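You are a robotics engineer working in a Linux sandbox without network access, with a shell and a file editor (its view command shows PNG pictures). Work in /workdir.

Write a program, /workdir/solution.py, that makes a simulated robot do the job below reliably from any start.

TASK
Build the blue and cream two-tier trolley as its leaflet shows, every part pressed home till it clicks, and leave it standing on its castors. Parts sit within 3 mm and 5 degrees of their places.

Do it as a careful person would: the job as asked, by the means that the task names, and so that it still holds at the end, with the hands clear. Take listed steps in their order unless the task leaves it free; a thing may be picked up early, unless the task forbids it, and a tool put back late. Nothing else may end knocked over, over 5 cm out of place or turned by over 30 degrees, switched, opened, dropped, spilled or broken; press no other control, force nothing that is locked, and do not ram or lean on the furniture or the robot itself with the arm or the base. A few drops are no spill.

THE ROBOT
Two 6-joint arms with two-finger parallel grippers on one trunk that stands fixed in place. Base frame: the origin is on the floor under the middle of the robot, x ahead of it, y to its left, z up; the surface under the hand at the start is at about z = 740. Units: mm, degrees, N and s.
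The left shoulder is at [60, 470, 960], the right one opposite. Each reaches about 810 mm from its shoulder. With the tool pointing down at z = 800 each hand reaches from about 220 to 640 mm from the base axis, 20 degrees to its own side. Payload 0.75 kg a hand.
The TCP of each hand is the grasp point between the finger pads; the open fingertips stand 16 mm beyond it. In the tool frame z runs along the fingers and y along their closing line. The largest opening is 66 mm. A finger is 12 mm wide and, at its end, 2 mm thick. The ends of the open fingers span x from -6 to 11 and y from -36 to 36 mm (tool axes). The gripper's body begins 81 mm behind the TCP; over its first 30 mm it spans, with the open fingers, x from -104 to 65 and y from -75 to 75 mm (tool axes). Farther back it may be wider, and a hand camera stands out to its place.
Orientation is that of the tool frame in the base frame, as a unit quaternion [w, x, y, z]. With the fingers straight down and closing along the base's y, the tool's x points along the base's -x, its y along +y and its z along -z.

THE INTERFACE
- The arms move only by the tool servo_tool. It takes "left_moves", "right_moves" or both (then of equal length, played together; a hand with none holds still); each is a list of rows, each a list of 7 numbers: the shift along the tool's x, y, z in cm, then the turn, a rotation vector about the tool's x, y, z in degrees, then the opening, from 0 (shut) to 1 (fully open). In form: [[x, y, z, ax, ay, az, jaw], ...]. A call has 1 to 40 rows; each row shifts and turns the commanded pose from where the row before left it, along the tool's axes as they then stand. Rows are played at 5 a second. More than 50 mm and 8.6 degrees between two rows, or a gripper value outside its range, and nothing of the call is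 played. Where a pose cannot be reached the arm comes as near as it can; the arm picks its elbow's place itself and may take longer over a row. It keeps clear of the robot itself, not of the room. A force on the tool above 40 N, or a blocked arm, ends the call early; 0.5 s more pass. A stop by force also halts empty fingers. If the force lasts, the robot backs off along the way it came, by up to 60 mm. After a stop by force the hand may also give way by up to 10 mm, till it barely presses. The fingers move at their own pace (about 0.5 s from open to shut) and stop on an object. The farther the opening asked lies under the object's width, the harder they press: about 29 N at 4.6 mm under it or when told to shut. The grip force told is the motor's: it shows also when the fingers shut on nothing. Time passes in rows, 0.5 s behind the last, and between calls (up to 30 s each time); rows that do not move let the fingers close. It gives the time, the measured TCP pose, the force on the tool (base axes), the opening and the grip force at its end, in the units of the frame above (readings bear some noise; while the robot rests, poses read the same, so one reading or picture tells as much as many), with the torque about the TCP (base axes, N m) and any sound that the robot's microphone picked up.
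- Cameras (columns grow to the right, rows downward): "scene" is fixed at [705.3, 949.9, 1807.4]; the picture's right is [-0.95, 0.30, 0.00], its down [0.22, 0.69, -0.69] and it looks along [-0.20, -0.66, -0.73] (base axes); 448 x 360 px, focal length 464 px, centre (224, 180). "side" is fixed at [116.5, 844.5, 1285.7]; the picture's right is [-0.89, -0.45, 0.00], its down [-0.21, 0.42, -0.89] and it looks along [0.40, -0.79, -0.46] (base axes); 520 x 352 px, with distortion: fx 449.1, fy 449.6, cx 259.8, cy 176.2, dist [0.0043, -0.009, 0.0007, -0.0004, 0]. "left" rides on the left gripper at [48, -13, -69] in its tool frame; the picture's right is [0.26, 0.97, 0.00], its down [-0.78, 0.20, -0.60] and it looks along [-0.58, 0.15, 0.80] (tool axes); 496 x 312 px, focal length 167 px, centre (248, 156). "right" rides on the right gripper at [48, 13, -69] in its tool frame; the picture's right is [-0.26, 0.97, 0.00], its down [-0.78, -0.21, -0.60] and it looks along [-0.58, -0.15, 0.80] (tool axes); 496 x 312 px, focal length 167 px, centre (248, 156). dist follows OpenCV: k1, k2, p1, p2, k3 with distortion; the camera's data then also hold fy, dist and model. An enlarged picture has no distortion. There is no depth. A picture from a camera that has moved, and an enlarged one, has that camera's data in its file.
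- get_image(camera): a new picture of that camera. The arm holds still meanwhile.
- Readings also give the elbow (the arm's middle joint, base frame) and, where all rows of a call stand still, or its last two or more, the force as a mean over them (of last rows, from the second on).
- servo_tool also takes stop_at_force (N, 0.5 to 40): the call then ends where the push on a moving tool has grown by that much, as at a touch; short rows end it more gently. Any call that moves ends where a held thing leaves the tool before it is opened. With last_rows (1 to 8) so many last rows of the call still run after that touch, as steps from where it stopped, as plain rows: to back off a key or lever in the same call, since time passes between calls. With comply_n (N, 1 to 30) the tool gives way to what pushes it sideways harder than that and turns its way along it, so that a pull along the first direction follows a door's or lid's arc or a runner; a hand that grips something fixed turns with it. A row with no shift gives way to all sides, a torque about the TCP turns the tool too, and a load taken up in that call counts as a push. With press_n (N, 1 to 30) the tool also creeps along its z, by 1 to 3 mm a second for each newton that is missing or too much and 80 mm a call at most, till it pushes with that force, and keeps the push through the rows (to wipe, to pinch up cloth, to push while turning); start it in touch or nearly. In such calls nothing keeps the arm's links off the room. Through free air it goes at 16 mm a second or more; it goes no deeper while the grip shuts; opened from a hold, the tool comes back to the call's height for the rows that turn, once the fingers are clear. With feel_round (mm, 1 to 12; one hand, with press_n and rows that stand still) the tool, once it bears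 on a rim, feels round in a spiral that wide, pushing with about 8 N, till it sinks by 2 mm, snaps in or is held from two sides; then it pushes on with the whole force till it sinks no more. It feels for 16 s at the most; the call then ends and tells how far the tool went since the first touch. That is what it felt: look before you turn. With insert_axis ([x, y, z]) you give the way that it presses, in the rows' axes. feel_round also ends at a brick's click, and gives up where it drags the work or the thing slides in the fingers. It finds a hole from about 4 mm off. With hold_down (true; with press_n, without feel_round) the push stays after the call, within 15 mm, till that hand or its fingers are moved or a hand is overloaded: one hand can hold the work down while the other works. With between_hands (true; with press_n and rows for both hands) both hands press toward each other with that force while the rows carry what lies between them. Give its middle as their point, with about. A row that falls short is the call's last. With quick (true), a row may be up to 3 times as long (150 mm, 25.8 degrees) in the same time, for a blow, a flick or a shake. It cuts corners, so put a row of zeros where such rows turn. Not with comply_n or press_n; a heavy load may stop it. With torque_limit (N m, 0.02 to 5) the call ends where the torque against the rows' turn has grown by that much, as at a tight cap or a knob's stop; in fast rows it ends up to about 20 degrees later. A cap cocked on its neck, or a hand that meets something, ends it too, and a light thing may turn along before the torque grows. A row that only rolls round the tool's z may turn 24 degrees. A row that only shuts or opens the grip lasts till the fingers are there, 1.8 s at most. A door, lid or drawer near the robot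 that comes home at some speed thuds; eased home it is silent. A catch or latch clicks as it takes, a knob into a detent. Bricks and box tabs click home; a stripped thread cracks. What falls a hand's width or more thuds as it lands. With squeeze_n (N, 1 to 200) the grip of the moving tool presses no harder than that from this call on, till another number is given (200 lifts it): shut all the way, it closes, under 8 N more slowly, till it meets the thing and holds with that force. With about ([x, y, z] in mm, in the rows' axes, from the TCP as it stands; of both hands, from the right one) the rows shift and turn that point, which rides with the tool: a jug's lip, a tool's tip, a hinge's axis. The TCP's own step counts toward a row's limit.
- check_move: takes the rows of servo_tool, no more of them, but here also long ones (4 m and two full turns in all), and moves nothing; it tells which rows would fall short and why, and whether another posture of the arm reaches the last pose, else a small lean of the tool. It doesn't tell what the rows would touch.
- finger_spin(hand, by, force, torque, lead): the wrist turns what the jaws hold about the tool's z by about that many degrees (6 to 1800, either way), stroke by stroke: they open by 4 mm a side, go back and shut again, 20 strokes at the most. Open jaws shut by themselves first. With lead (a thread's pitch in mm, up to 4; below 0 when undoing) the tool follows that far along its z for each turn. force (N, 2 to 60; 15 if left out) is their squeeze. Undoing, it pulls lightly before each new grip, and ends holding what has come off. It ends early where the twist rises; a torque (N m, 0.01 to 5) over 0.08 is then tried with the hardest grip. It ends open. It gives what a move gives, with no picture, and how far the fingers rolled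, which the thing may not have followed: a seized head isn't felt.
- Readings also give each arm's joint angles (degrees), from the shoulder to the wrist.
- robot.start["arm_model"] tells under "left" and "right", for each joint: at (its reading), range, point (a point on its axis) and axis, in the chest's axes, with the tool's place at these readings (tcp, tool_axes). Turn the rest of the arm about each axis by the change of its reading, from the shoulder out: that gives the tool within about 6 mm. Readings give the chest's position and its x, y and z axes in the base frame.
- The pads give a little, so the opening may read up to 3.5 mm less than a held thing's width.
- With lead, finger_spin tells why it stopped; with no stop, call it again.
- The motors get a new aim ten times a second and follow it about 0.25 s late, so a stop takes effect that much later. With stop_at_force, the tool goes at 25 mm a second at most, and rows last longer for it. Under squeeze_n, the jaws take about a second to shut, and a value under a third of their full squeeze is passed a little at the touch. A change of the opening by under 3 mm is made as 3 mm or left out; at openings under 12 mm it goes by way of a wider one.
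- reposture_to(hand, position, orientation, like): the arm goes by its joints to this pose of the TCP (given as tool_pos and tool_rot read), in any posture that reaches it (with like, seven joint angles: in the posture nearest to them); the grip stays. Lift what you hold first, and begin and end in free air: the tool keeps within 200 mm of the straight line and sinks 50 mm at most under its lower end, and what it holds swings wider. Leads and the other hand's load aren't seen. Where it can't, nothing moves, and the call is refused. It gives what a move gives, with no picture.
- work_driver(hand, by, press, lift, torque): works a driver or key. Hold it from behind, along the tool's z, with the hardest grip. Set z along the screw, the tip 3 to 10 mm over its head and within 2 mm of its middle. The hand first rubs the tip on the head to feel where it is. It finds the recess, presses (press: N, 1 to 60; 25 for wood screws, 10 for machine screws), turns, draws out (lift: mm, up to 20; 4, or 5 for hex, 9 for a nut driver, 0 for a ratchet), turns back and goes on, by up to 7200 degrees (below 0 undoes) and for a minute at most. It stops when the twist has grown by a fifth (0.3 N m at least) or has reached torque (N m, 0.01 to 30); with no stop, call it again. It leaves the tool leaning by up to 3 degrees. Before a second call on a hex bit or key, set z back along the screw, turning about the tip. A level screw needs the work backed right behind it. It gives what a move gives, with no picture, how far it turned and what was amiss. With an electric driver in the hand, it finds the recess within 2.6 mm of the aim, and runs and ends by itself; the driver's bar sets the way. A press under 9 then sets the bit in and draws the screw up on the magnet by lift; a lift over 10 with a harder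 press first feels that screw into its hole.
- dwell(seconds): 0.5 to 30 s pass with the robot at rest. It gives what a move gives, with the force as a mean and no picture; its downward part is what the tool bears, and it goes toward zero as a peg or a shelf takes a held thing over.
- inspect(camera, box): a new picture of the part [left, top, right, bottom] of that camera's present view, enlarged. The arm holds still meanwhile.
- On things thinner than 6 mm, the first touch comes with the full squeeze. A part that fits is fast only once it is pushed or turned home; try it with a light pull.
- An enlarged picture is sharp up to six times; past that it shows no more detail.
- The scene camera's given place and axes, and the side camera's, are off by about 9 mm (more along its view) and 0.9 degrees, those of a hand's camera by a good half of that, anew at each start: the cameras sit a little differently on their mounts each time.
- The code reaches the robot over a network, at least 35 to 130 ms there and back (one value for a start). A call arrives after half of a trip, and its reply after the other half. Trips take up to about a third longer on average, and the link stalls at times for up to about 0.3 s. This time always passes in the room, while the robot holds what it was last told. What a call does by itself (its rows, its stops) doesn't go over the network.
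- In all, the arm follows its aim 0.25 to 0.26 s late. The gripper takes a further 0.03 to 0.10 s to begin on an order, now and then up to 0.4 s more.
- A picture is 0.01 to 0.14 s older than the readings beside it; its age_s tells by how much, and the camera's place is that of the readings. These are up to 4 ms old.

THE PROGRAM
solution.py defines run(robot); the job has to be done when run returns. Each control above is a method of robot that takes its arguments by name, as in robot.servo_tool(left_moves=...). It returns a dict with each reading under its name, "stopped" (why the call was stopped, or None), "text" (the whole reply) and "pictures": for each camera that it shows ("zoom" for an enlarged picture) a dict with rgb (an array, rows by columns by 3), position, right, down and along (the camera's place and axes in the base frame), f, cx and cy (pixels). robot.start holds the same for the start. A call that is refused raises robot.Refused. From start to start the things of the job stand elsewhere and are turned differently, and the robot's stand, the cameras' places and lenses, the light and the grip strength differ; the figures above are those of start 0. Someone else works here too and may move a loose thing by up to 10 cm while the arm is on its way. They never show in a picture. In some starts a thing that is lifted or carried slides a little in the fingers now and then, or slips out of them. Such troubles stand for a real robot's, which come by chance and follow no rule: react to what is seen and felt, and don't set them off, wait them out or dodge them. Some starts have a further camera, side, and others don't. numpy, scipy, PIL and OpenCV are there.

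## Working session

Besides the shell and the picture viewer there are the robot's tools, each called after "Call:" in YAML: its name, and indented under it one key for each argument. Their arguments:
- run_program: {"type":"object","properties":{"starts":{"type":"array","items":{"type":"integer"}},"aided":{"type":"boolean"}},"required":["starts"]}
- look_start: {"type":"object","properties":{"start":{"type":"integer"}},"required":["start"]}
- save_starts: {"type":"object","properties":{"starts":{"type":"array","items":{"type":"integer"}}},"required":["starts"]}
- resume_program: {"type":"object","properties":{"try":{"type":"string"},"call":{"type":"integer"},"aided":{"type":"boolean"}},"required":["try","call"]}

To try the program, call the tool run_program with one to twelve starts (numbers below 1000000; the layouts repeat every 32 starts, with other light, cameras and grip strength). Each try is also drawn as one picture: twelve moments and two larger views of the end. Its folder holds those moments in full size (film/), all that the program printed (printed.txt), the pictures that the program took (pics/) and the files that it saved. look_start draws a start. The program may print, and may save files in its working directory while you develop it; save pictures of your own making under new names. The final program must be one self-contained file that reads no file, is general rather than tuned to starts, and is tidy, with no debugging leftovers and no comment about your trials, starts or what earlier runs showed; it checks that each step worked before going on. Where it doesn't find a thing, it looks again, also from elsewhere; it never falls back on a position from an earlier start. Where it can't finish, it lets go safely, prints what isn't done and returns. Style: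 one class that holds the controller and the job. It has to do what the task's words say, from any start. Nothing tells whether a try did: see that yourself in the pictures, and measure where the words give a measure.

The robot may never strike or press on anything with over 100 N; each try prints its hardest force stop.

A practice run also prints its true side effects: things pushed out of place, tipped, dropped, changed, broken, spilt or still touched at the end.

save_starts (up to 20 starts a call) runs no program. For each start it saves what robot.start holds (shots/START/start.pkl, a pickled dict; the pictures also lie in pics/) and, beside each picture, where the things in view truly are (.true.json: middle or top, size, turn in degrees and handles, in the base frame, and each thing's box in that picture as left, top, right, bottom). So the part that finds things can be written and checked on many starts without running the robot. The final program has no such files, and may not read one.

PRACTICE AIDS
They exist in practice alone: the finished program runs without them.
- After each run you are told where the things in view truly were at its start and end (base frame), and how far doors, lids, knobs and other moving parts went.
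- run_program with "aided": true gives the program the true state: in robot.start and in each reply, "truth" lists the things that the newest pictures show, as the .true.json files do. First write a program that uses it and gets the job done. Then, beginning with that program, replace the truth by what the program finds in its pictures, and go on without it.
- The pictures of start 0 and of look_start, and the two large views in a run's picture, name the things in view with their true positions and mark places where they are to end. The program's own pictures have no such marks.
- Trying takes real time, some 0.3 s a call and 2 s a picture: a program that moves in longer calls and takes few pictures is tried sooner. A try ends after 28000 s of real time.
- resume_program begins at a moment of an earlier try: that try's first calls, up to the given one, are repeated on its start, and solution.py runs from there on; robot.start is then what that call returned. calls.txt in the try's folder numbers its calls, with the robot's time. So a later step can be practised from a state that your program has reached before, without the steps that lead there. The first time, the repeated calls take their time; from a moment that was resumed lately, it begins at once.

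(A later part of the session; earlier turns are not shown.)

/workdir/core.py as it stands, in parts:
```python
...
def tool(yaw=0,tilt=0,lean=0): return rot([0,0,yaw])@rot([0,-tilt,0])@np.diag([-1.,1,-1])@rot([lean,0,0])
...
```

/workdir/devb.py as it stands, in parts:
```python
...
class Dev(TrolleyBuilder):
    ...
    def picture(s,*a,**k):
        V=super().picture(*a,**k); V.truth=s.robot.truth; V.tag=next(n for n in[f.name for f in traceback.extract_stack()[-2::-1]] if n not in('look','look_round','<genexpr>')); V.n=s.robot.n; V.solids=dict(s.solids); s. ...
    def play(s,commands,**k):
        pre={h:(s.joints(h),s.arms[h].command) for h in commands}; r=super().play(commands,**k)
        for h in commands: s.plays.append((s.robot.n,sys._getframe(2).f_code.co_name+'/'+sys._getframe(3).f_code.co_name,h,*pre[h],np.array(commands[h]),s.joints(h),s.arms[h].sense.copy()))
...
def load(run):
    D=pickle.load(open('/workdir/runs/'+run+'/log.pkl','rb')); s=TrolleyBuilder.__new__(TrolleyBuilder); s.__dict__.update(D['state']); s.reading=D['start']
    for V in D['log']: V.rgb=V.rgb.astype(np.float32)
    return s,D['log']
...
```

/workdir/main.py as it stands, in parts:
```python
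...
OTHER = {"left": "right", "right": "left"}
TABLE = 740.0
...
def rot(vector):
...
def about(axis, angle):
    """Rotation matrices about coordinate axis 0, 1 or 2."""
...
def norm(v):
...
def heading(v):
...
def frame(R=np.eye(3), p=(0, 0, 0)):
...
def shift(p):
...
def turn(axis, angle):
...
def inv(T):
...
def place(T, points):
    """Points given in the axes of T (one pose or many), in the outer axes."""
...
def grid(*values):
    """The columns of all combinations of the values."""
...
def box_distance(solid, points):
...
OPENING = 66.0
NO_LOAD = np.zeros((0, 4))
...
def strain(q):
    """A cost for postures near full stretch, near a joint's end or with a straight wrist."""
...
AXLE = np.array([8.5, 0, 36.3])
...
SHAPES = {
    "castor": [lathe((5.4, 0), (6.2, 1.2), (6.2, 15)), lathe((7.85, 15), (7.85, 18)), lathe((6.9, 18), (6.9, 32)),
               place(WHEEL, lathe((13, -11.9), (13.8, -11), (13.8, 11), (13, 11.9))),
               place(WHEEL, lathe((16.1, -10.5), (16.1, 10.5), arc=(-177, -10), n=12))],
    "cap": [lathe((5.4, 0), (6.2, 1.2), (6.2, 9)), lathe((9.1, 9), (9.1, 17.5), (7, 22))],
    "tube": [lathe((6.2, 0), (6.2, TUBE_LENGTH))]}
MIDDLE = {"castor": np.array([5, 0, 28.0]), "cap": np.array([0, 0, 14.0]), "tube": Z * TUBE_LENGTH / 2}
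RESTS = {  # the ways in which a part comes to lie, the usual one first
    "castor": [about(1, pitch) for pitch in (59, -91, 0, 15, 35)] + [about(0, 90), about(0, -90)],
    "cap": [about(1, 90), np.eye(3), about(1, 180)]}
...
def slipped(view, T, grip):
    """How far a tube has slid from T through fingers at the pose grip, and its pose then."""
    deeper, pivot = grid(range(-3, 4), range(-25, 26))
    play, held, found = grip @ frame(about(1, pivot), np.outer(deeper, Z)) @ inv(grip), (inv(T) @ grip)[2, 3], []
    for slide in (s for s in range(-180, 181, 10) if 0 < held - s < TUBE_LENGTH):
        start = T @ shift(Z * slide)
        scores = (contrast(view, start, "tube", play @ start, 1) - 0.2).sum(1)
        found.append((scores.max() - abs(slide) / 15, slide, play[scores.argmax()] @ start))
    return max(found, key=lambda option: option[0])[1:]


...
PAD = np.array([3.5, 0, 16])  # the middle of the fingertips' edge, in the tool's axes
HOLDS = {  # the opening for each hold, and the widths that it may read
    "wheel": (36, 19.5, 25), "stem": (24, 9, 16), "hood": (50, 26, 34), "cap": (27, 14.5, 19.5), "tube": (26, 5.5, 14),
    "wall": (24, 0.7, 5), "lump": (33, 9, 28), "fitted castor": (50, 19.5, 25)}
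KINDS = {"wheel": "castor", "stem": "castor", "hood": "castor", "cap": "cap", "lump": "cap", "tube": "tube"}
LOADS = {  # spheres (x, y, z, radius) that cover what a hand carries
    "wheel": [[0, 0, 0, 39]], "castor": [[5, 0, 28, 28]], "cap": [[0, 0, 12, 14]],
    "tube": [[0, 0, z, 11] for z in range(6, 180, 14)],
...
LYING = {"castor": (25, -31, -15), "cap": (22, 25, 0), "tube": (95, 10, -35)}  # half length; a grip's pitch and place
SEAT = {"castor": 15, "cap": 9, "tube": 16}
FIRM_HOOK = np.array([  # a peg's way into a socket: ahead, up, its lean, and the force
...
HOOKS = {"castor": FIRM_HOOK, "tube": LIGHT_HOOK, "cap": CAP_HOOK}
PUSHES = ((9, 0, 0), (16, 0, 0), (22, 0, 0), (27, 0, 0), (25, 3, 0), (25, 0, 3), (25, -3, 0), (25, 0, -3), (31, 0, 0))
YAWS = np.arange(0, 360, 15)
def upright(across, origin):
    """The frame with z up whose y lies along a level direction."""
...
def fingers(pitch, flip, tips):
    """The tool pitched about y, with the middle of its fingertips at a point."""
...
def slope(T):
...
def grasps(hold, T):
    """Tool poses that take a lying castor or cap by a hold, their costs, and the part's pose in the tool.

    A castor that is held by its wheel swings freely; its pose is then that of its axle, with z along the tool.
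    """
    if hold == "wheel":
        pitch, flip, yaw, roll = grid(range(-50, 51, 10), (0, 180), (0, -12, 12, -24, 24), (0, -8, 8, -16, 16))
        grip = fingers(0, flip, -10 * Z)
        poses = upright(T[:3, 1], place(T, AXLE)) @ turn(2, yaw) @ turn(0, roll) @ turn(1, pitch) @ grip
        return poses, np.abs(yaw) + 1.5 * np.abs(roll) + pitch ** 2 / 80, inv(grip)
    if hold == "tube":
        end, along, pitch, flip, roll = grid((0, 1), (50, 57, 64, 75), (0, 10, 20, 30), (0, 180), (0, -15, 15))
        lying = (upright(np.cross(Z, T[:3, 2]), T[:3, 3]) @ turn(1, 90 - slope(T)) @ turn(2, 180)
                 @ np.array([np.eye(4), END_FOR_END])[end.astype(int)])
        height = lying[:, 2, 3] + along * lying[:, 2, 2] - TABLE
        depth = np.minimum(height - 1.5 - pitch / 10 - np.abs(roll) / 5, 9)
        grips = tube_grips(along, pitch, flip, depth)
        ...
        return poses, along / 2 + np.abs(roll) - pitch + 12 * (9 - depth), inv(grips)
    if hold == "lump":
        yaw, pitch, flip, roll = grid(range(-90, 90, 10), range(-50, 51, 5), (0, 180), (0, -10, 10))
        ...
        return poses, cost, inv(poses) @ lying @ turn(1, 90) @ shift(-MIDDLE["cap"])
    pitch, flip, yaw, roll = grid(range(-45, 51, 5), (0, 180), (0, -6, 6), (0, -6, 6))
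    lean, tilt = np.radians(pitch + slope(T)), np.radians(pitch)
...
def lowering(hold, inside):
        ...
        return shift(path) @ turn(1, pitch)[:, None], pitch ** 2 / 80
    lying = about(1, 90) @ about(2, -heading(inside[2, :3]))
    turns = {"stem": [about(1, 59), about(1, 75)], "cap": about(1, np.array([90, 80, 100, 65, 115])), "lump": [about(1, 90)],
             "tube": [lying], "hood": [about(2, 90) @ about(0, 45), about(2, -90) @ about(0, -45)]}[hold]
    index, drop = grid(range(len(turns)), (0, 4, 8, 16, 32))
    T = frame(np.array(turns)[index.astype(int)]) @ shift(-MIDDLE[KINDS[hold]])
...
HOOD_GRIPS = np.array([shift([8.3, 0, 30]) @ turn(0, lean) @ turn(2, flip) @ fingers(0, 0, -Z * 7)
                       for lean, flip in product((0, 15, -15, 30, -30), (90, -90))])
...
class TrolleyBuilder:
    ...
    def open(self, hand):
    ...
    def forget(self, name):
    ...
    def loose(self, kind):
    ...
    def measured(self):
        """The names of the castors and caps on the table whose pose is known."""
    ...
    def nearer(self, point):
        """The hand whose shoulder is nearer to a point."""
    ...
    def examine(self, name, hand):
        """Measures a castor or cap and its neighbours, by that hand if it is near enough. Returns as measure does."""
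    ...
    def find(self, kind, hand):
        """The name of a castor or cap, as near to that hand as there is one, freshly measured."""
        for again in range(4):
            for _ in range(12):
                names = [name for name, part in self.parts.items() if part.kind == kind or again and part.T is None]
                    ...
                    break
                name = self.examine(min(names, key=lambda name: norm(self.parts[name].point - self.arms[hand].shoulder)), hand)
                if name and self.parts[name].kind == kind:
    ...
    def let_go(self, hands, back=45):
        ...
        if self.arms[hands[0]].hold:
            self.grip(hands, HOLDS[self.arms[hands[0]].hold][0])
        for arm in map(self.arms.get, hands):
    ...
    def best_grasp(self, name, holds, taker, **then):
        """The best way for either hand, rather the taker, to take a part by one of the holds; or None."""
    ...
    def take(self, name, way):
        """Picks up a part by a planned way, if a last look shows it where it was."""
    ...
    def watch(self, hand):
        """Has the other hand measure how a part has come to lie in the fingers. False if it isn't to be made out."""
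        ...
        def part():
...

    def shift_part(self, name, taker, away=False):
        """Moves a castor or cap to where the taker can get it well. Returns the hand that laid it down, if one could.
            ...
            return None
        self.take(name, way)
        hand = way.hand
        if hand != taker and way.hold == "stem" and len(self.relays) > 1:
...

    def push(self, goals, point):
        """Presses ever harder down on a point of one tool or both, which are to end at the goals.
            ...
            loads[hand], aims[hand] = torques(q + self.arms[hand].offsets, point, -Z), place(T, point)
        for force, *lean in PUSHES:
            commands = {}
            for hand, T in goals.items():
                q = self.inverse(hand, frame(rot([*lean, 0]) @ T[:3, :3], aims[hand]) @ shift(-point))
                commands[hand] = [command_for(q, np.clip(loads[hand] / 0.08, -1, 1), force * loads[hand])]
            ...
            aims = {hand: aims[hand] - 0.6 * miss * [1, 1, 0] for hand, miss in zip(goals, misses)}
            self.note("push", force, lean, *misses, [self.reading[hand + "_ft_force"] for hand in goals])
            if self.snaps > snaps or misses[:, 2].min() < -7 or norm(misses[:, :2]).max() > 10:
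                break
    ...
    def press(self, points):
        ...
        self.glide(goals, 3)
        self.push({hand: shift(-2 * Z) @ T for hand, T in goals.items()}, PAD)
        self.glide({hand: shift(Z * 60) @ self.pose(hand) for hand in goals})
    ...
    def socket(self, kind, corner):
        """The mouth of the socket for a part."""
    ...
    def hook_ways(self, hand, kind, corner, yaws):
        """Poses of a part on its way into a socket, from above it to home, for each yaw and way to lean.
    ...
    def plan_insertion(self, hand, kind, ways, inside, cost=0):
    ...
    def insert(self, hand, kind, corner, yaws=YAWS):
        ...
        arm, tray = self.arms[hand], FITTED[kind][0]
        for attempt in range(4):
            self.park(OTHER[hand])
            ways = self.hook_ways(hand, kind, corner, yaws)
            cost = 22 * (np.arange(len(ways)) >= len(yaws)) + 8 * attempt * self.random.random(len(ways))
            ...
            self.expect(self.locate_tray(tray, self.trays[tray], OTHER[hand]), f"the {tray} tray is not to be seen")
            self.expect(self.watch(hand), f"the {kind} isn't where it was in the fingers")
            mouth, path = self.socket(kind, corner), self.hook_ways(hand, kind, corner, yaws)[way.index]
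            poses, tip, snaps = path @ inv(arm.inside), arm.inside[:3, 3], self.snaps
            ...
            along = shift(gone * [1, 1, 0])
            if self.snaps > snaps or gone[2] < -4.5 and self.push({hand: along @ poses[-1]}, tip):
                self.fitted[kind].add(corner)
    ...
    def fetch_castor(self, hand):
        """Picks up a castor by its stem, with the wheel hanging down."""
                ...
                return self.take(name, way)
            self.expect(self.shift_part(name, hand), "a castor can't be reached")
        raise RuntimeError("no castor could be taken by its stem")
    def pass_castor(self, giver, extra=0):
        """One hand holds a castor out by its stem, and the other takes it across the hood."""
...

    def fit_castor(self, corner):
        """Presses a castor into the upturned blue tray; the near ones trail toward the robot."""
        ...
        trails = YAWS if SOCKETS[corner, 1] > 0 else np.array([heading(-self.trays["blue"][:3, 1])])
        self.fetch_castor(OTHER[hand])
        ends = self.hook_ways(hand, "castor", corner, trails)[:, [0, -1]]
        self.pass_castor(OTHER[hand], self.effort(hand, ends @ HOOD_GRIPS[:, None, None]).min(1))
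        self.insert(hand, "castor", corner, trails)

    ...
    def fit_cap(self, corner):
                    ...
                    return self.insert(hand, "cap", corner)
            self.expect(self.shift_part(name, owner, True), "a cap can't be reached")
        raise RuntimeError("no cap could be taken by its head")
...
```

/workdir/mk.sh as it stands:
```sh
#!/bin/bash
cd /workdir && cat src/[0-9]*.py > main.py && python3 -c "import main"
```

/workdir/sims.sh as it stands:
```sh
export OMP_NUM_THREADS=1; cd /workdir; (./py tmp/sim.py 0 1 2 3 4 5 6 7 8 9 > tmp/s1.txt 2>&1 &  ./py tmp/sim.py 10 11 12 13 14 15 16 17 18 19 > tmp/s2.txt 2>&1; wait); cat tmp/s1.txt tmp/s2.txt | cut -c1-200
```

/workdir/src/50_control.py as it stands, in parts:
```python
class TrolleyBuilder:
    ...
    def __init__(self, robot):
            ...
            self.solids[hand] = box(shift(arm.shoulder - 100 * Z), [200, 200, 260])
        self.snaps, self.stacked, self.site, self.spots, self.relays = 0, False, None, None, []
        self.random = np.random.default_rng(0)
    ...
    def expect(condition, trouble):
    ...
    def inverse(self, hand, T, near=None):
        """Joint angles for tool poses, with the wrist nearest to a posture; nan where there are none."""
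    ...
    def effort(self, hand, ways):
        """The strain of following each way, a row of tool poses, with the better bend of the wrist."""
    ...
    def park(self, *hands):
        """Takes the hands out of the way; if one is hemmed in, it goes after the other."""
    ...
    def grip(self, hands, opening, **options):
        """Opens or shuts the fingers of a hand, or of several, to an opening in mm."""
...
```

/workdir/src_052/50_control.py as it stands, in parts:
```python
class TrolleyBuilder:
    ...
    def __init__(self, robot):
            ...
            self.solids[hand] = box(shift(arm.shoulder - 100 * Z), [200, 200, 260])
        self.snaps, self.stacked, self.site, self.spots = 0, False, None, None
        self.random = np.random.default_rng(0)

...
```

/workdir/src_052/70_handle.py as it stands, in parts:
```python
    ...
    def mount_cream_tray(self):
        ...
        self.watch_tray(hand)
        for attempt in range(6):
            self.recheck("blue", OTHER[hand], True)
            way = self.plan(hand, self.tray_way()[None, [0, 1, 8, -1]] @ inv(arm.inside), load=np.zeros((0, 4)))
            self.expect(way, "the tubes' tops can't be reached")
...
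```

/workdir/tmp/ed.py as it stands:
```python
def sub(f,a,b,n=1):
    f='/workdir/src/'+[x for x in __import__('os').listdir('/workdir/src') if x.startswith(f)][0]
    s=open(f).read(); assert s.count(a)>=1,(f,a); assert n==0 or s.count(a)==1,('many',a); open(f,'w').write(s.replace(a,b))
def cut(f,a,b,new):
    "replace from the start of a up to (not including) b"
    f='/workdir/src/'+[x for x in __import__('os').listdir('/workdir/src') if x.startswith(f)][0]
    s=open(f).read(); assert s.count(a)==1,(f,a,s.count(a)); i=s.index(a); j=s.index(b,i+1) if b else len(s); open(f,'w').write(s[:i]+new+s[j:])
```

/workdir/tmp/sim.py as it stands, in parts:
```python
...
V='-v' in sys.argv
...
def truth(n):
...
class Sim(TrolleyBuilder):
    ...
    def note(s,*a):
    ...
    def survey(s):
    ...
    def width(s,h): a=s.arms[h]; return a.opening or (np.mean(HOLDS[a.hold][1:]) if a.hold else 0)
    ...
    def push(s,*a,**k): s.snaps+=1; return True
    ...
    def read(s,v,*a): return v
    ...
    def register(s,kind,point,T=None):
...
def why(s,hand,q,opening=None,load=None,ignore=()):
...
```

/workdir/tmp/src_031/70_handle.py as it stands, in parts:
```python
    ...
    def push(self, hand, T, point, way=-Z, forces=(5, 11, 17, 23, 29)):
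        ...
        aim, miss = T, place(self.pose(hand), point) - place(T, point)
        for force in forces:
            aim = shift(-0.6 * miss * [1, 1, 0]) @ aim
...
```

```bash
cd /workdir; grep -vE "REFUSED|tray |thing|push|heard: snap|\] tube " runs/056_start37/notes.txt | awk '/MARK castor 2/{f=1} f' | grep -vE "took|last look|lift|examine cap|swivel|\] wheel" | cut -c1-150 | head -32; echo; grep -vE "REFUSED|tray |thing|push|heard: snap|\] tube " runs/056_start44/notes.txt | awk '/MARK castor 1/{f=1} f' | cut -c1-150 | head -16
```

```text
[347 t464 v71] MARK castor 2 2
[383 t502 v81] site [465.  -30.  775.1] 159.09
[392 t515 v84] grasps [ 598.34 -217.52  749.71] right [('right', 'cap', 32), ('right', 'lump', 92)]
[404 t532 v85] lay [ 573.  -400.   746.2] 140.0 -48.23 [ 8.14 44.69 80.38 -1.78 52.75 48.88]
[440 t580 v94] grasps [363.82 105.14 749.45] left [('left', 'cap', 49), ('left', 'lump', 81), ('right', 'cap', 59), ('right', 'lump', 117)]
[452 t598 v95] lay [443.  410.  746.2] -60.0 -48.68 [ -20.45   44.41   88.95   22.04   75.87 -149.16]
[467 t619 v98] examine castor True 1.64 [603.04 138.74 752.31] [-0.64  0.77 -0.02] [-0.01  0.02  1.  ]
[467 t619 v98] grasps [603.04 138.74 752.31] left []
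[467 t619 v98] grasps [603.04 138.74 752.31] left []
[467 t619 v98] grasps [603.04 138.74 752.31] left []
[467 t619 v98] slide [446.26  -8.79 774.  ] -113.89
[510 t684 v104] site [465.  -30.  775.1] 159.09
[521 t698 v107] grasps [305.61  61.33 749.64] left [('left', 'cap', 4), ('left', 'lump', 65), ('right', 'cap', 10), ('right', 'lump', 75)]
[533 t716 v108] lay [503.  390.  746.2] -40.0 -15.7 [-11.53  39.4   90.83   2.56  53.77  29.25]
[549 t738 v111] examine castor True 1.48 [603.34 139.03 752.11] [-0.64  0.77 -0.  ] [-0.04 -0.03  1.  ]
[549 t738 v111] grasps [603.34 139.03 752.11] left []
[549 t738 v111] grasps [603.34 139.03 752.11] left []
[549 t738 v111] grasps [603.34 139.03 752.11] left []
[549 t738 v111] MARK making room 2
[558 t752 v114] examine castor True 1.62 [603.38 138.7  752.25] [-0.65  0.76 -0.04] [-0.    0.05  1.  ]
[558 t752 v114] grasps [603.38 138.7  752.25] right []
[558 t752 v114] grasps [603.38 138.7  752.25] right []
[558 t752 v114] grasps [603.38 138.7  752.25] right []
[558 t752 v114] TROUBLE a castor can't be reached
[606 t812 v127] examine castor True 1.53 [603.17 138.55 752.08] [-0.65  0.76 -0.04] [0.02 0.07 1.  ]
[606 t812 v127] grasps [603.17 138.55 752.08] right []
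[606 t812 v127] grasps [603.17 138.55 752.08] right []
[606 t812 v127] grasps [603.17 138.55 752.08] right []
[606 t812 v127] TROUBLE a castor can't be reached
[652 t869 v140] examine castor True 1.55 [603.4  138.68 752.07] [-0.65  0.76 -0.04] [0.02 0.06 1.  ]
[652 t869 v140] grasps [603.4  138.68 752.07] right []
[652 t869 v140] grasps [603.4  138.68 752.07] right []

[211 t266 v50] MARK castor 1 1
[222 t278 v53] examine castor True 1.68 [413.88 210.92 768.03] [ 0.07 -0.02  1.  ] [ 0.3   0.95 -0.  ]
[222 t278 v53] grasps [413.88 210.92 768.03] left [('left', 'wheel', 7)]
[226 t283 v54] last look castor 0.87 0.96 7.57 [-35.12  33.97  96.32  -1.29  49.98 -18.9 ]
[233 t293 v54] took wheel [22.4]
[233 t293 v54] lift [47, 37, 39]
[234 t296 v54] lay [337.   70.  746.2] 20.0 -27.8 [-52.78  42.99  83.02  -0.62  54.14 -74.58]
[249 t316 v57] examine castor True 1.79 [381.45 129.27 752.19] [-1.   -0.05 -0.03] [-0.02 -0.05  1.  ]
[249 t316 v57] grasps [381.45 129.27 752.19] left []
[249 t316 v57] grasps [381.45 129.27 752.19] left []
[249 t316 v57] grasps [381.45 129.27 752.19] left []
[249 t316 v57] TROUBLE a castor can't be reached
[298 t374 v70] examine castor True 1.76 [381.46 128.88 752.78] [-1.   -0.07 -0.  ] [-0.    0.03  1.  ]
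[298 t374 v70] grasps [381.46 128.88 752.78] left []
[298 t374 v70] grasps [381.46 128.88 752.78] left []
[298 t374 v70] grasps [381.46 128.88 752.78] left []
```

```bash
cd /workdir; cat tmp/wv.py | head -30; tail -3 runs/056_start42/notes.txt runs/056_start43/notes.txt | cut -c1-200; free -m
```

```text
import sys
from devb import *
def sheet(items,out,cols=4,k=1):
    ims=[cv2.resize(i,None,fx=k,fy=k,interpolation=cv2.INTER_AREA) if k!=1 else i for i in items]
    h=max(i.shape[0] for i in ims); w=max(i.shape[1] for i in ims)
    S=np.zeros((h*((len(ims)+cols-1)//cols),w*cols,3),np.uint8)
    for n,i in enumerate(ims): S[n//cols*h:n//cols*h+i.shape[0],n%cols*w:n%cols*w+i.shape[1]]=i
    cv2.imwrite(out,S[...,::-1])
def label(im,t): cv2.putText(im,t,(4,16),0,.55,(255,255,0),2); return im
if __name__=='__main__':
    ims=[]
    for spec in sys.argv[1:]:
        run,vs=spec.split(':'); s,L=load(run)
        for v in map(int,vs.split(',')):
            V=L[v]; im=overlay(V,V.tube,V.kind,False) if hasattr(V,'tube') else overlay(V,[], 'cap',False)
            ims.append(label(im,'%s v%d %s'%(run[-7:],v,V.tag)))
    sheet(ims,'tmp/o.png',k=.6)
               total        used        free      shared  buff/cache   available
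Mem:            3984         376        3597          13         250        3608
Swap:              0           0           0tail: option used in invalid context -- 3
```

```bash
cd /workdir; for n in 42 43; do tail -n 2 runs/056_start$n/notes.txt | cut -c1-200; done; ./py tmp/wv.py 056_start44:54,55,56,57 056_start37:95,96,97,109 056_start36:184,185,186,187
```

```text
[979 t1441 v165] MARK cap 1 10
[982 t1444 v166] tray cream 117 [451.1   -4.57 960.12] [-0. -0.  1.] 88.96
[984 t1442 v169] push 9 [0, 0] [ 0.67 -2.32  0.19] [[-3.3, 0.1, 12.2]]
[987 t1467 v169] MARK cap 1 10
```

View /workdir/tmp/o.png

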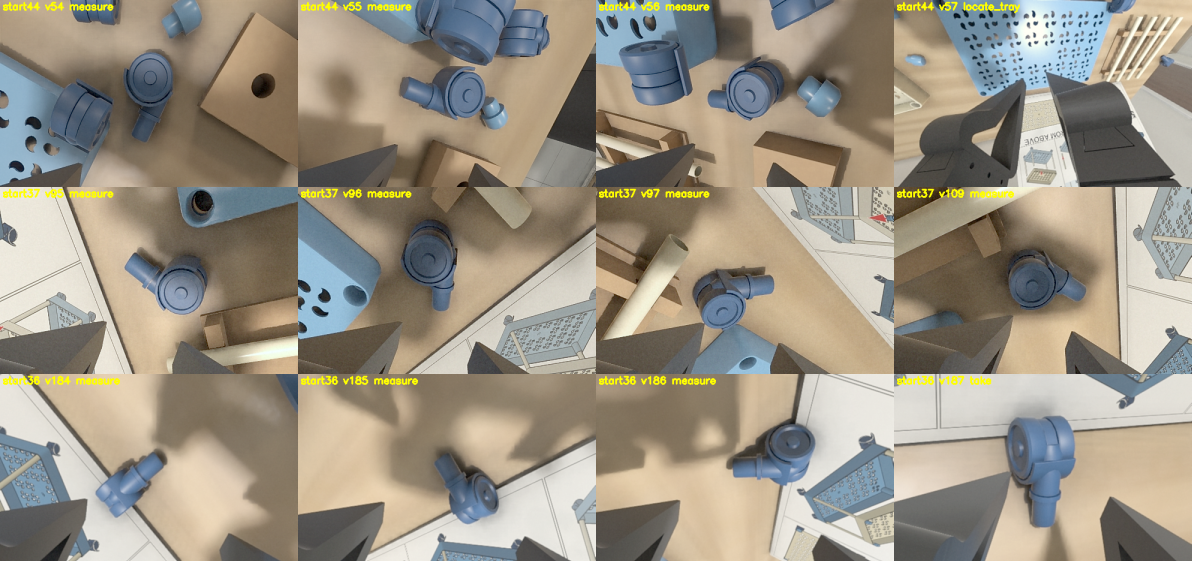

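```bash
cd /workdir; ./py - <<'E'
from ed import *
sub('30','''"wheel": (36, 19.5, 25), "stem"''','''"wheel": (36, 17, 38), "disc": (44, 17, 40), "stem"''')
sub('30','''KINDS = {"wheel": "castor", "stem": "castor", "hood": "castor", "cap": "cap", "lump": "cap", "tube": "tube"}''',
 '''KINDS = {"wheel": "castor", "disc": "castor", "stem": "castor", "hood": "castor", "cap": "cap", "lump": "cap", "tube": "tube"}''')
sub('30','''"wheel": [[0, 0, 0, 39]], "castor": [[5, 0, 28, 28]], "cap": [[0, 0, 12, 14]],''','''"wheel": [[0, 0, 0, 39]], "disc": [[-9, 0, 12, 29]], "castor": [[5, 0, 28, 28]],
    "cap": [[0, 0, 12, 14]], "lump": [[0, 0, 9, 15]],''')
cut('30','''    if hold == "lump":''','''    pitch, flip, yaw, roll = grid(range(-45, 51, 5)''','''    if hold in ("lump", "disc"):
        centre, yaws = (MIDDLE["cap"], range(-90, 90, 10)) if hold == "lump" else (AXLE, range(-45, 46, 15))
        yaw, pitch, flip, roll = grid(yaws, range(-55, 56, 5), (0, 180), (0, -10, 10, -20, 20))
        lying, height = upright(np.cross(Z, T[:3, :3] @ centre), place(T, centre)), place(T, centre)[2] - TABLE
        depth = min(height - 2, 10) - np.abs(pitch) / 12 - np.abs(roll) * HOLDS[hold][0] / 125
        poses = lying @ turn(2, yaw) @ turn(0, roll) @ fingers(pitch, flip, -np.outer(depth, Z))
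        cost = 60 + 30 * np.abs(np.sin(np.radians(2 * yaw))) + np.abs(yaw) / 6 + np.abs(pitch) / 3 + 2 * np.abs(roll)
        return poses, np.where(depth > 0, cost, np.inf), inv(poses) @ lying @ shift(-Z * height)
''')
sub('30','''    A castor that is held by its wheel swings freely; its pose is then that of its axle, with z along the tool.
''','''    A castor that is held by its wheel swings freely; its pose is then that of its axle, with z along the tool.
    A part that is taken anyhow, as a lump or disc, has the pose of the table under it.
''')
sub('30','''    lying = about(1, 90) @ about(2, -heading(inside[2, :3]))''','''    if hold in ("lump", "disc"):
        return shift(np.add.outer(DROPS, [50, 15, 2.5])[..., None] * Z), 20 * DROPS
    lying = about(1, 90) @ about(2, -heading(inside[2, :3]))''')
sub('30',''' "lump": [about(1, 90)],
''','\n')
sub('30','(0, 4, 8, 16, 32))','DROPS)')
sub('30','''SEAT = {''','''DROPS = np.array([0, 4, 8, 16, 32])  # from how high a part may be let go
SEAT = {''')
cut('30','PUSHES = (','YAWS =','''PUSHES = {"castor": (9, 16, 22, 27), "tube": (9, 14, 18, 22), "cap": (9, 13, 17), "tray": (9, 14, 18, 22)}
''')
sub('70','''            self.grip(hands, HOLDS[self.arms[hands[0]].hold][0])''','''            self.grip(hands, min(max(HOLDS[self.arms[hands[0]].hold][0], self.width(hands[0]) + 12), OPENING))''')
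sub('70','''def push(self, goals, point):''','''def push(self, goals, point, forces):''')
sub('70','''        for force, *lean in PUSHES:''','''        for force in forces:''')
sub('70','''frame(rot([*lean, 0]) @ T[:3, :3], aims[hand])''','''frame(T[:3, :3], aims[hand])''')
sub('70','''self.note("push", force, lean,''','''self.note("push", force, [0, 0],''')
sub('70','''misses[:, 2].min() < -7 or''','''misses[:, 2].min() < -5 or''')
sub('70','''for hand, T in goals.items()}, PAD)''','''for hand, T in goals.items()}, PAD, PUSHES["tray" if len(goals) > 1 else "cap"])''')
sub('70','''self.push({hand: along @ poses[-1]}, tip):''','''self.push({hand: along @ poses[-1]}, tip, PUSHES[kind]):''')
cut('70','''    def shift_part(''','''        self.take(name, way)
        hand = way.hand''','''    def shifting_holds(self, part):
        if part.kind == "cap":
            return ["cap", "lump"]
        holds = ["wheel"] * int(abs(part.T[2, 1]) < 0.6 and len(self.relays) % 4 < 3) + ["stem"] * int(slope(part.T) < 40)
        return holds + ["disc"] * int(abs(part.T[2, 1]) >= 0.6) or ["wheel"]

    def shift_part(self, name, taker, away=False):
        """Moves a castor or cap to where the taker can get it well, or else a neighbour that hems it in.

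        If asked, the taker's own hand lays it away from the trolley's site. Returns the hand that moved something, if any.
        """
        point = self.parts[name].point
        near = sorted((norm(self.parts[other].point - point), other) for other in self.measured())
        for apart, name in (pair for pair in near if pair[0] < 90):
            taker = self.nearer(point) if apart else taker
            if way := self.best_grasp(name, self.shifting_holds(self.parts[name]), taker):
                break
        else:
            self.awkward.append(point)
            return None
''')
sub('50','''self.spots, self.relays = 0, False, None, None, []''','''self.spots = 0, False, None, None
        self.relays, self.awkward = [], []  # where parts were laid down, and where they could not be reached''')
sub('60','''        for again in range(4):
            for _ in range(12):''','''        def trouble(name):
            point = self.parts[name].point
            return norm(point - self.arms[hand].shoulder) + 1000 * sum(norm(point - other) < 15 for other in self.awkward)

        for again in range(4):
            for _ in range(12):''')
sub('60','''min(names, key=lambda name: norm(self.parts[name].point - self.arms[hand].shoulder))''','min(names, key=trouble)')
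sub('70','''            self.expect(self.shift_part(name, hand), "a castor can't be reached")''','''            self.shift_part(name, hand)''')
sub('70','''            self.expect(self.shift_part(name, owner, True), "a cap can't be reached")''','''            self.shift_part(name, owner, True)''')
E
./mk.sh
./py - <<'E'
import re
s=open('devb.py').read()
s=s.replace("s.views.append(V); return V","s.views.append(V)\n        if len(s.views)>75: W=s.views[-75]; W.rgb=np.clip(W.rgb+.5,0,255).astype(np.uint8); [vars(W).pop(k,0) for k in('evidence','covered','edges')]\n        return V")
s=s.replace("s.reading=D['start']\n","s.reading=D['start']; s.awkward=[]\n")
open('devb.py','w').write(s)
E
cat > tmp/mc.py <<'E'
from sim import *
def rest(kind,r):
    i=r.choice(len(RESTS[kind]),p=[.55,.05,.08,0,0,.16,.16] if kind=='castor' else [.9,.05,.05])
    return i,about(2,r.uniform(0,360))@RESTS[kind][i]
def sample(s,kind,r):
    x0,y0=s.trays['blue'][:2,3]; pts=np.vstack(SHAPES[kind])
    while 1:
        i,R=rest(kind,r); p=[x0+r.uniform(-225,135),y0+(r.uniform(-60,470) if kind=='castor' else r.uniform(-280,200))]
        T=frame(R)@shift(-MIDDLE[kind]); T=shift([*p,740-place(T,pts)[:,2].min()])@T
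        if all(box_distance(b,place(T,pts)).min()>1 for n,b in s.solids.items() if n not in s.measured()): return i,T
if __name__=='__main__':
  r=np.random.default_rng(1); tot={k:[0,0,0] for k in RESTS}
  for n in map(int,sys.argv[1:]):
    s=Sim(n); s.survey()
    for m in s.measured(): s.forget(m)
    for kind in RESTS:
        for k in range(25):
            i,T=sample(s,kind,r); name=s.register(kind,place(T,MIDDLE[kind]),T); s.log=[]
            w=s.best_grasp(name,s.shifting_holds(s.parts[name]),'left'); tot[kind][0]+=1
            if not w:
                tot[kind][1]+=1; b=s.solids.pop('blue'); w=s.best_grasp(name,s.shifting_holds(s.parts[name]),'left'); s.solids['blue']=b
                if not w:
                    tot[kind][2]+=1; p=s.parts[name].point
                    print(n,kind,i,p[:2].round(),round(heading(T[:3,2])),[(k,int(box_distance(b,p))) for k,b in s.solids.items() if k not in(name,'blue') and box_distance(b,p)<40])
            s.forget(name)
  print(tot)
E
export OMP_NUM_THREADS=1; (./py tmp/mc.py 0 1 2 3 4 5 6 7 8 9 > tmp/s1.txt 2>&1 &  ./py tmp/mc.py 10 11 12 13 14 15 16 17 18 19 > tmp/s2.txt 2>&1; wait); cat tmp/s1.txt tmp/s2.txt | cut -c1-150
```

```text
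0 castor 2 [613. -38.] 0 []
4 castor 0 [666.  45.] 78 []
4 castor 0 [676.  16.] 10 [('leaflet', 35)]
4 cap 0 [662.  40.] 165 []
4 cap 0 [682. -53.] -117 [('leaflet', 27)]
4 cap 0 [659.  19.] -2 []
4 cap 0 [679.  70.] -141 [('leaflet', 30)]
{'castor': [250, 6, 3], 'cap': [250, 8, 4]}
11 castor 2 [611. -14.] 0 [('leaflet', 32)]
15 castor 1 [615.  13.] -120 [('leaflet', 22)]
17 cap 0 [666.  13.] 17 [('leaflet', 20)]
19 castor 0 [670.  70.] -179 [('leaflet', 31)]
19 castor 5 [678. 124.] 46 [('leaflet', 31), ('rest', 28), ('rail 55', 27)]
19 castor 6 [662.  17.] -53 [('leaflet', 37)]
19 cap 2 [667.  46.] 172 [('leaflet', 32)]
{'castor': [250, 7, 5], 'cap': [250, 9, 2]}
```

```bash
cd /workdir; ./py - <<'E'
from sim import *
D=[]
for n in range(20):
    L=truth(n); x0,y0,_=[t for t in L if t['name']=='blue trolley tray'][0]['centre']
    for t in L:
        if t['name'] in('blue castor','blue end cap'):
            p=np.array(t['centre']); D.append((round(min(norm(p[:2]-[60,470]),norm(p[:2]-[60,-470]))),n,t['name'][5:9],int(p[0]),int(p[1]),int(p[0]-x0),int(p[1]-y0)))
D.sort(reverse=True); print(len(D),D[:12])
E
grep -B6 -A3 "missed the lump" runs/056_start40/notes.txt | cut -c1-170;  grep -B4 -A1 "isn't where" runs/056_start3[679]/notes.txt | cut -c10-170; grep -B7 -A1 "TROUBLE" runs/056_start45/notes.txt | cut -c1-170; grep -m1 -B3 "cream tray has moved" runs/056_start34/notes.txt | cut -c1-170
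```

```text
160 [(709, 19, 'end ', 664, -98, 114, 42), (693, 4, 'cast', 667, 135, 117, 75), (667, 5, 'cast', 619, 106, 119, 146), (663, 6, 'cast', 600, 85, 100, 175), (639, 4, 'end ', 656, 239, 106, 179), (614, 19, 'cast', 520, 63, -30, 203), (608, 17, 'cast', 668, 475, 118, 415), (604, 16, 'end ', 552, -119, 52, -179), (604, 0, 'cast', 653, 357, 153, 347), (599, 2, 'cast', 659, 472, 159, 462), (595, 16, 'cast', 622, 275, 122, 215), (591, 5, 'end ', 595, -219, 95, -179)]
[320 t417 v68] tube 0.61 [526. 368. 762.] 0
[320 t417 v68] site [465.   30.  775.1] 142.27
[330 t430 v71] examine cap True 1.86 [ 405.96 -122.87  750.03] [ 0.94 -0.34 -0.1 ] [0.34 0.94 0.02]
[330 t430 v71] grasps [ 405.96 -122.87  750.03] right [('right', 'lump', 86)]
[334 t435 v72] last look cap 0.75 0.98 86.37 [ 42.55  38.83  93.     9.25  40.71 -32.46]
[338 t441 v72] took lump [0.0]
[338 t441 v72] TROUBLE the fingers missed the lump
[345 t451 v73] tray blue 147 [497.31  57.85 773.9 ] [ 0. -0. -1.] 89.79
[349 t456 v74] tray cream 98 [ 451.67 -291.66  742.61] [-0. -0.  1.] 13.41
[377 t488 v82] thing [ 345.17 -127.25  750.  ] 300 87.27
start36/notes.txt-[647 t907 v120] meet [380.   0. 910.] [ 0.43 -0.74  0.52] 9.64 [-54.98  26.11  85.88  -6.31  33.48  10.05]
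start36/notes.txt-[658 t924 v120] taker 8.83 [ 33.46  40.96  73.06  62.75  75.74 -21.  ] [-0.52  0.03 -1.85]
start36/notes.txt-[659 t925 v120] handed 34.1 [-1.11 -0.29 -1.77] [ 0.63 -0.45  0.  ]
start36/notes.txt-[668 t937 v122] watch castor 2 0.23 [-2.3  1.  -4.7] [ 0.   1.2 -0. ]
start36/notes.txt:[668 t937 v122] TROUBLE a part isn't where it was in the fingers
start36/notes.txt-[670 t940 v122] lay [389.  210.  746.2] -160.0 -22.96 [-30.1   39.73  90.5  -16.11  59.57 140.18]

start37/notes.txt-[179 t219 v44] handed 27.0 [-0.83 -1.18 -1.22] [ 0.6  -0.29  0.27]
start37/notes.txt-[182 t225 v44] insert castor 1 0 5.25 [ -45.94   42.45   76.59    0.19   61.32 -133.95]
start37/notes.txt-[186 t230 v45] tray blue 145 [505.37 -39.41 774.  ] [ 0.  0. -1.] 90.29
start37/notes.txt-[195 t243 v47] watch castor 2 0.22 [ 5.1  -0.5  -2.51] [-0.  -2.1 -0. ]
start37/notes.txt:[195 t243 v47] TROUBLE the castor isn't where it was in the fingers
start37/notes.txt-[197 t246 v47] lay [303.  130.  746.2] 100.0 46.18 [-41.64  27.5  132.85  57.91 -30.69 -21.92]

start39/notes.txt-[705 t1029 v122] insert tube 3 9 16.86 [  16.32   54.49   61.34   64.03   74.63 -109.11]
start39/notes.txt-[709 t1033 v123] tray blue 123 [453.49  13.09 777.49] [-0.  0.  1.] 91.22
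start39/notes.txt-[712 t1037 v124] slide 0 [0. 8. 0.]
start39/notes.txt-[719 t1046 v126] watch tube 2 0.21 [ 2.61 -1.7  -0.79] [0.  9.8 0. ]
start39/notes.txt:[719 t1046 v126] TROUBLE the tube isn't where it was in the fingers
start39/notes.txt-[724 t1053 v127] slide 50 [0. 7. 0.]
[176 t208 v47] took stem [10.7]
[176 t208 v47] lift [0, 0, 0]
[177 t210 v47] meet [430.   0. 910.] [0.22 0.83 0.52] 12.21 [ 47.17  33.93  71.23  19.36  48.25 136.42]
[187 t228 v47] taker 9.1 [-31.55  38.46  76.97 -66.4   63.32  10.29] [ 0.52 -1.94 -2.24]
[197 t241 v49] watch castor 2 0.52 [ 0.78  0.7  -0.61] [ 0.  -2.4 -0. ]
[203 t251 v49] taker 9.22 [-30.9   37.87  77.72 -68.24  63.97  11.82] [ 0.08 -0.46 -0.78]
[204 t252 v49] handed 29.9 [-0.04 -0.49 -0.7 ] [ 0.3  -0.35 -0.17]
[207 t259 v49] TROUBLE a castor's socket can't be reached
[209 t262 v49] lay [395.  460.  746.2] 60.0 -41.48 [ 17.38  41.1  101.03 -30.46  76.46 -30.11]
[946 t1343 v165] tray cream 95 [ 559.74 -385.34  742.88] [ 0.   -0.01  1.  ] 14.1
[948 t1346 v165] cream grip 10 14.01 [21.56 38.29 93.15 -7.62 32.2  10.21]
[950 t1347 v166] last look tray (68, np.float64(3.5085996796845578), array([-37.87,  47.48,   2.83]))
[950 t1347 v166] TROUBLE the cream tray has moved
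```

```bash
cd /workdir; grep -h "slide " runs/056*/notes.txt | grep -v "774" | awk '{print $5}' | sort | uniq -c | tr '\n' ';'; grep -h "watch" runs/056*/notes.txt | awk '{k=$5; s[k]=s[k]" "$7} END{for(k in s) print k,s[k]}' | while read k r; do echo $k $(echo $r | tr ' ' '\n' | sort -n | head -14); done; ./py tmp/wv.py 056_start36:118,119,120,121 056_start37:45,46 056_start39:123,124,125,126,127,128
```

```text
     32 0;      1 10;      1 50;castor 0.22 0.23 0.45 0.45 0.46 0.49 0.49 0.51 0.52 0.52 0.52 0.53 0.53 0.54
cap 0.38 0.39 0.45 0.46 0.51 0.51 0.51 0.52 0.52 0.53 0.54 0.54 0.54 0.54
tube 0.21 0.27 0.32 0.46 0.47 0.52 0.53 0.53 0.55 0.56 0.56 0.57 0.57 0.57
```

View /workdir/tmp/o.png

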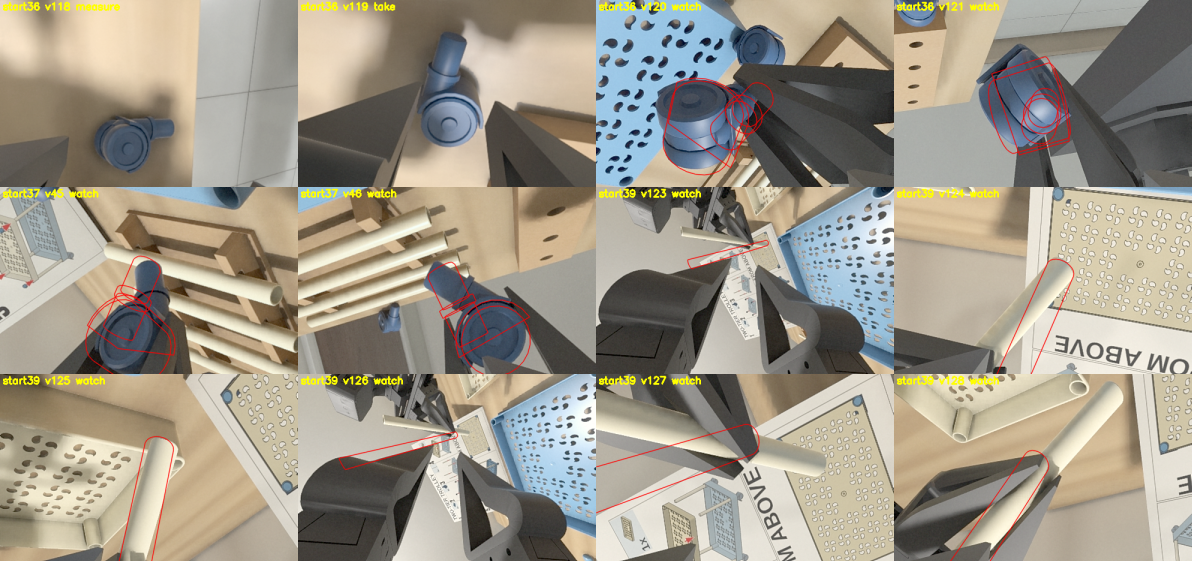

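```bash
cd /workdir; grep -h "handed" runs/05[3-6]*/notes.txt | awk '$5>20{print $5}' | sort -n | tr '\n' ' '; echo; ./py - <<'E'
from sim import *
s0,L=load('056_start45'); V=L[48]
s=Sim(13); s.survey(); s.arms=s0.arms; s.solids=dict(V.solids); 
for a in s.arms.values(): a.hold=None; a.load=NO_LOAD
s.trays['blue']=s.solids['blue'].T@shift(-Z*17); print(s.trays['blue'][:3,3])
for k,b in s.solids.items(): print(k,b.T[:3,3].round(),(2*b.half).round())
ways=s.hook_ways('left','castor',1,np.array([heading(-s.trays['blue'][:3,1])]))
for g in HOOD_GRIPS:
    P=ways[0,[0,1,8,11,-1]]@g; q=s.inverse('left',P); print(q[-1].round(),strain(q).max().round(), not np.isnan(q).any() and why(s,'left',q,50,NO_LOAD))
E
sed -n '/MARK finding/,/MARK castor 2/p' runs/056_start45/notes.txt | grep -E "insert|exam|lay|grasps" | cut -c1-150
```

```text
a 27.0 29.0 29.2 29.4 29.4 29.4 29.4 29.4 29.4 29.5 29.5 29.6 29.6 29.6 29.6 29.6 29.6 29.6 29.6 29.6 29.6 29.7 29.7 29.8 29.8 29.8 29.8 29.8 29.9 29.9 29.9 29.9 29.9 29.9 29.9 29.9 29.9 29.9 30.0 30.0 30.0 30.0 30.0 30.0 30.0 30.0 30.0 30.0 30.1 30.1 30.1 30.1 30.1 30.1 30.1 30.2 30.2 30.2 30.2 30.2 30.2 30.2 30.2 30.2 30.2 30.3 30.4 30.4 30.4 30.4 30.6 30.6 30.7 30.7 30.7 30.7 30.7 30.8 30.8 30.9 31.4 34.1 
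[447.69   7.17 774.  ]
platform [0. 0. 0.] [ 410. 2000. 1690.]
left [ 60. 470. 860.] [200. 200. 260.]
right [  60. -470.  860.] [200. 200. 260.]
blue [448.   7. 757.] [298. 177.  34.]
leaflet [750.  -8. 842.] [200. 448. 380.]
cream [ 416. -334.  757.] [298. 177.  34.]
part 0 [518. 394. 762.] [ 10.  10. 178.]
part 1 [524. 350. 762.] [ 10.  10. 178.]
part 2 [536. 260. 762.] [ 10.  10. 178.]
part 3 [528. 304. 762.] [ 10.  10. 178.]
rest [526. 327. 740.] [150. 184.   8.]
rail 55 [581. 333. 740.] [ 21. 184.  48.]
rail -55 [472. 321. 740.] [ 21. 184.  48.]
cap strip [266. -32. 747.] [200.  44.  14.]
castor block [296. 320. 751.] [236.  56.  22.]
part 4 [ 557. -170.  740.] [24. 24. 40.]
part 8 [344. 164. 740.] [ 44.  44. 104.]
part 9 [485. 194. 740.] [24. 24. 40.]
part 10 [370. 313. 740.] [ 44.  44. 104.]
part 11 [489. 437. 740.] [ 44.  44. 104.]
part 6 [ 340. -122.  750.] [16. 16. 20.]
part 5 [ 325. -168.  750.] [16. 16. 20.]
[-47.  31.  97.  -0.  52.  39.] 9.0 [(-10.2, 'part 8', 5, 4), (7.8, 'blue', 0, 4)]
[ -46.   31.   98.   -0.   51. -141.] 11.0 [(-10.2, 'part 8', 0, 4), (7.8, 'blue', 3, 4)]
[-41.  27. 107. -19.  37.  58.] 50.0 [(-10.7, 'part 8', 5, 4), (6.8, 'blue', 2, 4)]
[ -41.   27.  108.  -20.   37. -121.] 51.0 [(-10.7, 'part 8', 0, 4), (6.8, 'blue', 3, 4)]
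[-51.  39.  85.  10.  68.  29.] 1.0 [(-9.2, 'part 8', 4, 4), (6.8, 'blue', 0, 4)]
[ -51.   38.   87.   10.   68. -150.] 9.0 [(-9.2, 'part 8', 1, 4), (6.8, 'blue', 5, 4)]
[-36.  26. 115. -52.  31.  93.] 17.0 [(-9.2, 'part 8', 11, 4), (6.2, 'blue', 2, 4)]
[-35.  26. 116. -53.  31. -85.] 16.0 [(-9.4, 'part 8', 6, 4), (6.2, 'blue', 3, 4)]
[-54.  48.  72.  16.  86.  26.] 2.0 [(-9.4, 'part 8', 4, 4), (6.2, 'blue', 0, 4)]
[ -54.   47.   74.   17.   85. -154.] 22.0 [(-9.4, 'part 8', 1, 4), (6.2, 'blue', 5, 4)]
[121 t138 v36] examine castor True 1.71 [339.38 -59.07 754.39] [ 0.62 -0.78  0.12] [ 0.18 -0.   -0.98]
[130 t147 v39] examine cap True 1.83 [ 342.77 -120.92  750.16] [0.95 0.3  0.11] [-0.32  0.93  0.2 ]
[130 t147 v39] grasps [339.38 -59.07 754.39] right [('left', 'stem', 12), ('right', 'stem', 9)]
[142 t166 v40] lay [ 265.  -210.   746.2] -140.0 -36.3 [ 49.14  34.29 102.32   4.87  61.06  -0.19]
[157 t183 v43] examine castor True 1.89 [ 273.47 -203.84  754.26] [-0.74 -0.44  0.51] [ 0.52 -0.85  0.01]
[166 t193 v46] examine cap True 1.82 [ 323.96 -170.16  749.55] [-0.47 -0.88  0.01] [ 0.88 -0.47 -0.  ]
[209 t262 v49] lay [395.  460.  746.2] 60.0 -41.48 [ 17.38  41.1  101.03 -30.46  76.46 -30.11]
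[261 t326 v62] examine castor True 1.82 [344.75 158.84 755.3 ] [0.45 0.72 0.52] [-0.82  0.57 -0.07]
[288 t371 v63] insert castor 1 0 17.42 [ -46.15   30.92   98.2    -0.28   51.06 -140.92]
[319 t414 v69] examine castor True 1.73 [418.26 491.29 752.42] [0.7  0.71 0.03] [-0.   -0.04  1.  ]
[319 t414 v69] grasps [418.26 491.29 752.42] left [('left', 'stem', 3)]
[326 t426 v70] lay [395.  460.  746.2] 100.0 -54.1 [ -11.54   24.84  119.76   18.11   42.05 -131.08]
[341 t445 v73] examine castor True 1.83 [392.3  456.19 755.18] [-0.38  0.77  0.51] [-0.9  -0.43 -0.01]
[364 t485 v74] insert castor 3 0 19.99 [ 48.8   32.57  95.26   1.61  50.8  131.84]
```

```bash
cd /workdir; ./py - <<'E'
from ed import *
sub('30','"hood": (50, 26, 34)','"hood": (50, 28.2, 32.6)')
sub('30','grid(range(-3, 4), range(-25, 26))','grid((-3, -1.5, 0, 1.5, 3), range(-55, 56))')
sub('70','''        for attempt in range(4):
            self.park(OTHER[hand])
            ways = self.hook_ways''','''        for attempt in range(6):
            self.park(OTHER[hand])
            ways = self.hook_ways''')
sub('70','''            self.expect(self.watch(hand), f"the {kind} isn't where it was in the fingers")
''','''            planned = arm.inside
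            self.expect(self.watch(hand), f"the {kind} isn't where it was in the fingers")
            if norm(place(planned @ inv(arm.inside), -80 * Z) + 80 * Z) > 20:
                continue
''')
sub('70','''        self.fetch_castor(OTHER[hand])
        ends = self.hook_ways(hand, "castor", corner, trails)[:, [0, -1]]
        self.pass_castor(OTHER[hand], self.effort(hand, ends @ HOOD_GRIPS[:, None, None]).min(1))
''','''        ways = self.hook_ways(hand, "castor", corner, trails)
        self.make_way(hand, ways)
        self.fetch_castor(OTHER[hand])
        self.pass_castor(OTHER[hand], self.effort(hand, ways[:, [0, -1]] @ HOOD_GRIPS[:, None, None]).min(1))
''')
sub('70','''    def fit_castor(self, corner):''','''    def make_way(self, hand, ways):
        """Measures, and if need be moves, the loose parts that keep the fingers from a castor's ways into its socket."""
        for _ in range(4):
            near = [name for name in self.loose("castor") + self.loose("cap")
                    if box_distance(self.solids[name], ways[0, -1, :3, 3]) < 50]
            if not near or any(self.plan_insertion(hand, "castor", ways, inv(grip)) for grip in HOOD_GRIPS[:2]):
                return
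            name = max(near, key=lambda name: (self.parts[name].T is None, self.parts[name].kind == "castor"))
            known, name = self.parts[name].T is not None, self.examine(name, hand)
            if known and name:
                self.shift_part(name, hand, True)

    def fit_castor(self, corner):''')
E
./mk.sh; bash sims.sh | grep -v " ok "; for f in runs/056_start{34,35,39,40,45}; do grep -c depths $f/notes.txt; grep depths $f/notes.txt | cut -c1-90; done; grep -h depths runs/05[345]*/notes.txt | cut -d']' -f2 | tr '\n' ' '
```

```text
11 FAIL ('fit_cap', 0) the left hand lost its load or met something | insert cap 0 21 13.6 [-54   5 136 -13 -46   8] moves 5 stuck 0 jumps 0 17s
1
[1031 t1453 v183] depths [8.52 9.23 6.68 7.39]
1
[946 t1339 v157] depths [10.51  9.62 10.19  9.3 ]
2
[1033 t1496 v182] depths [2.79 1.69 4.38 3.27]
[1056 t1537 v186] depths [10.07 10.92  9.56 10.4 ]
1
[1086 t1503 v195] depths [ 9.65 11.08  8.01  9.44]
1
[1079 t1533 v184] depths [11.71 10.79 11.39 10.47]
 depths [4.9  3.88 6.93 5.91  depths [ 0.54 -4.09 -0.97 -5.6   depths [ 0.53 -5.88 -1.03 -7.44  depths [3.2  1.55 5.61 3.97  depths [11.76 14.2   8.52 10.96  depths [6.82 5.9  8.92 8.    depths [10.71  9.76 10.44  9.5   depths [7.65 8.63 6.22 7.2   depths [ 8.67  8.53 10.45 10.32  depths [8.8  9.81 8.97 9.97  depths [7.08 8.49 6.81 8.22  depths [10.1   9.68 11.42 11.   
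```

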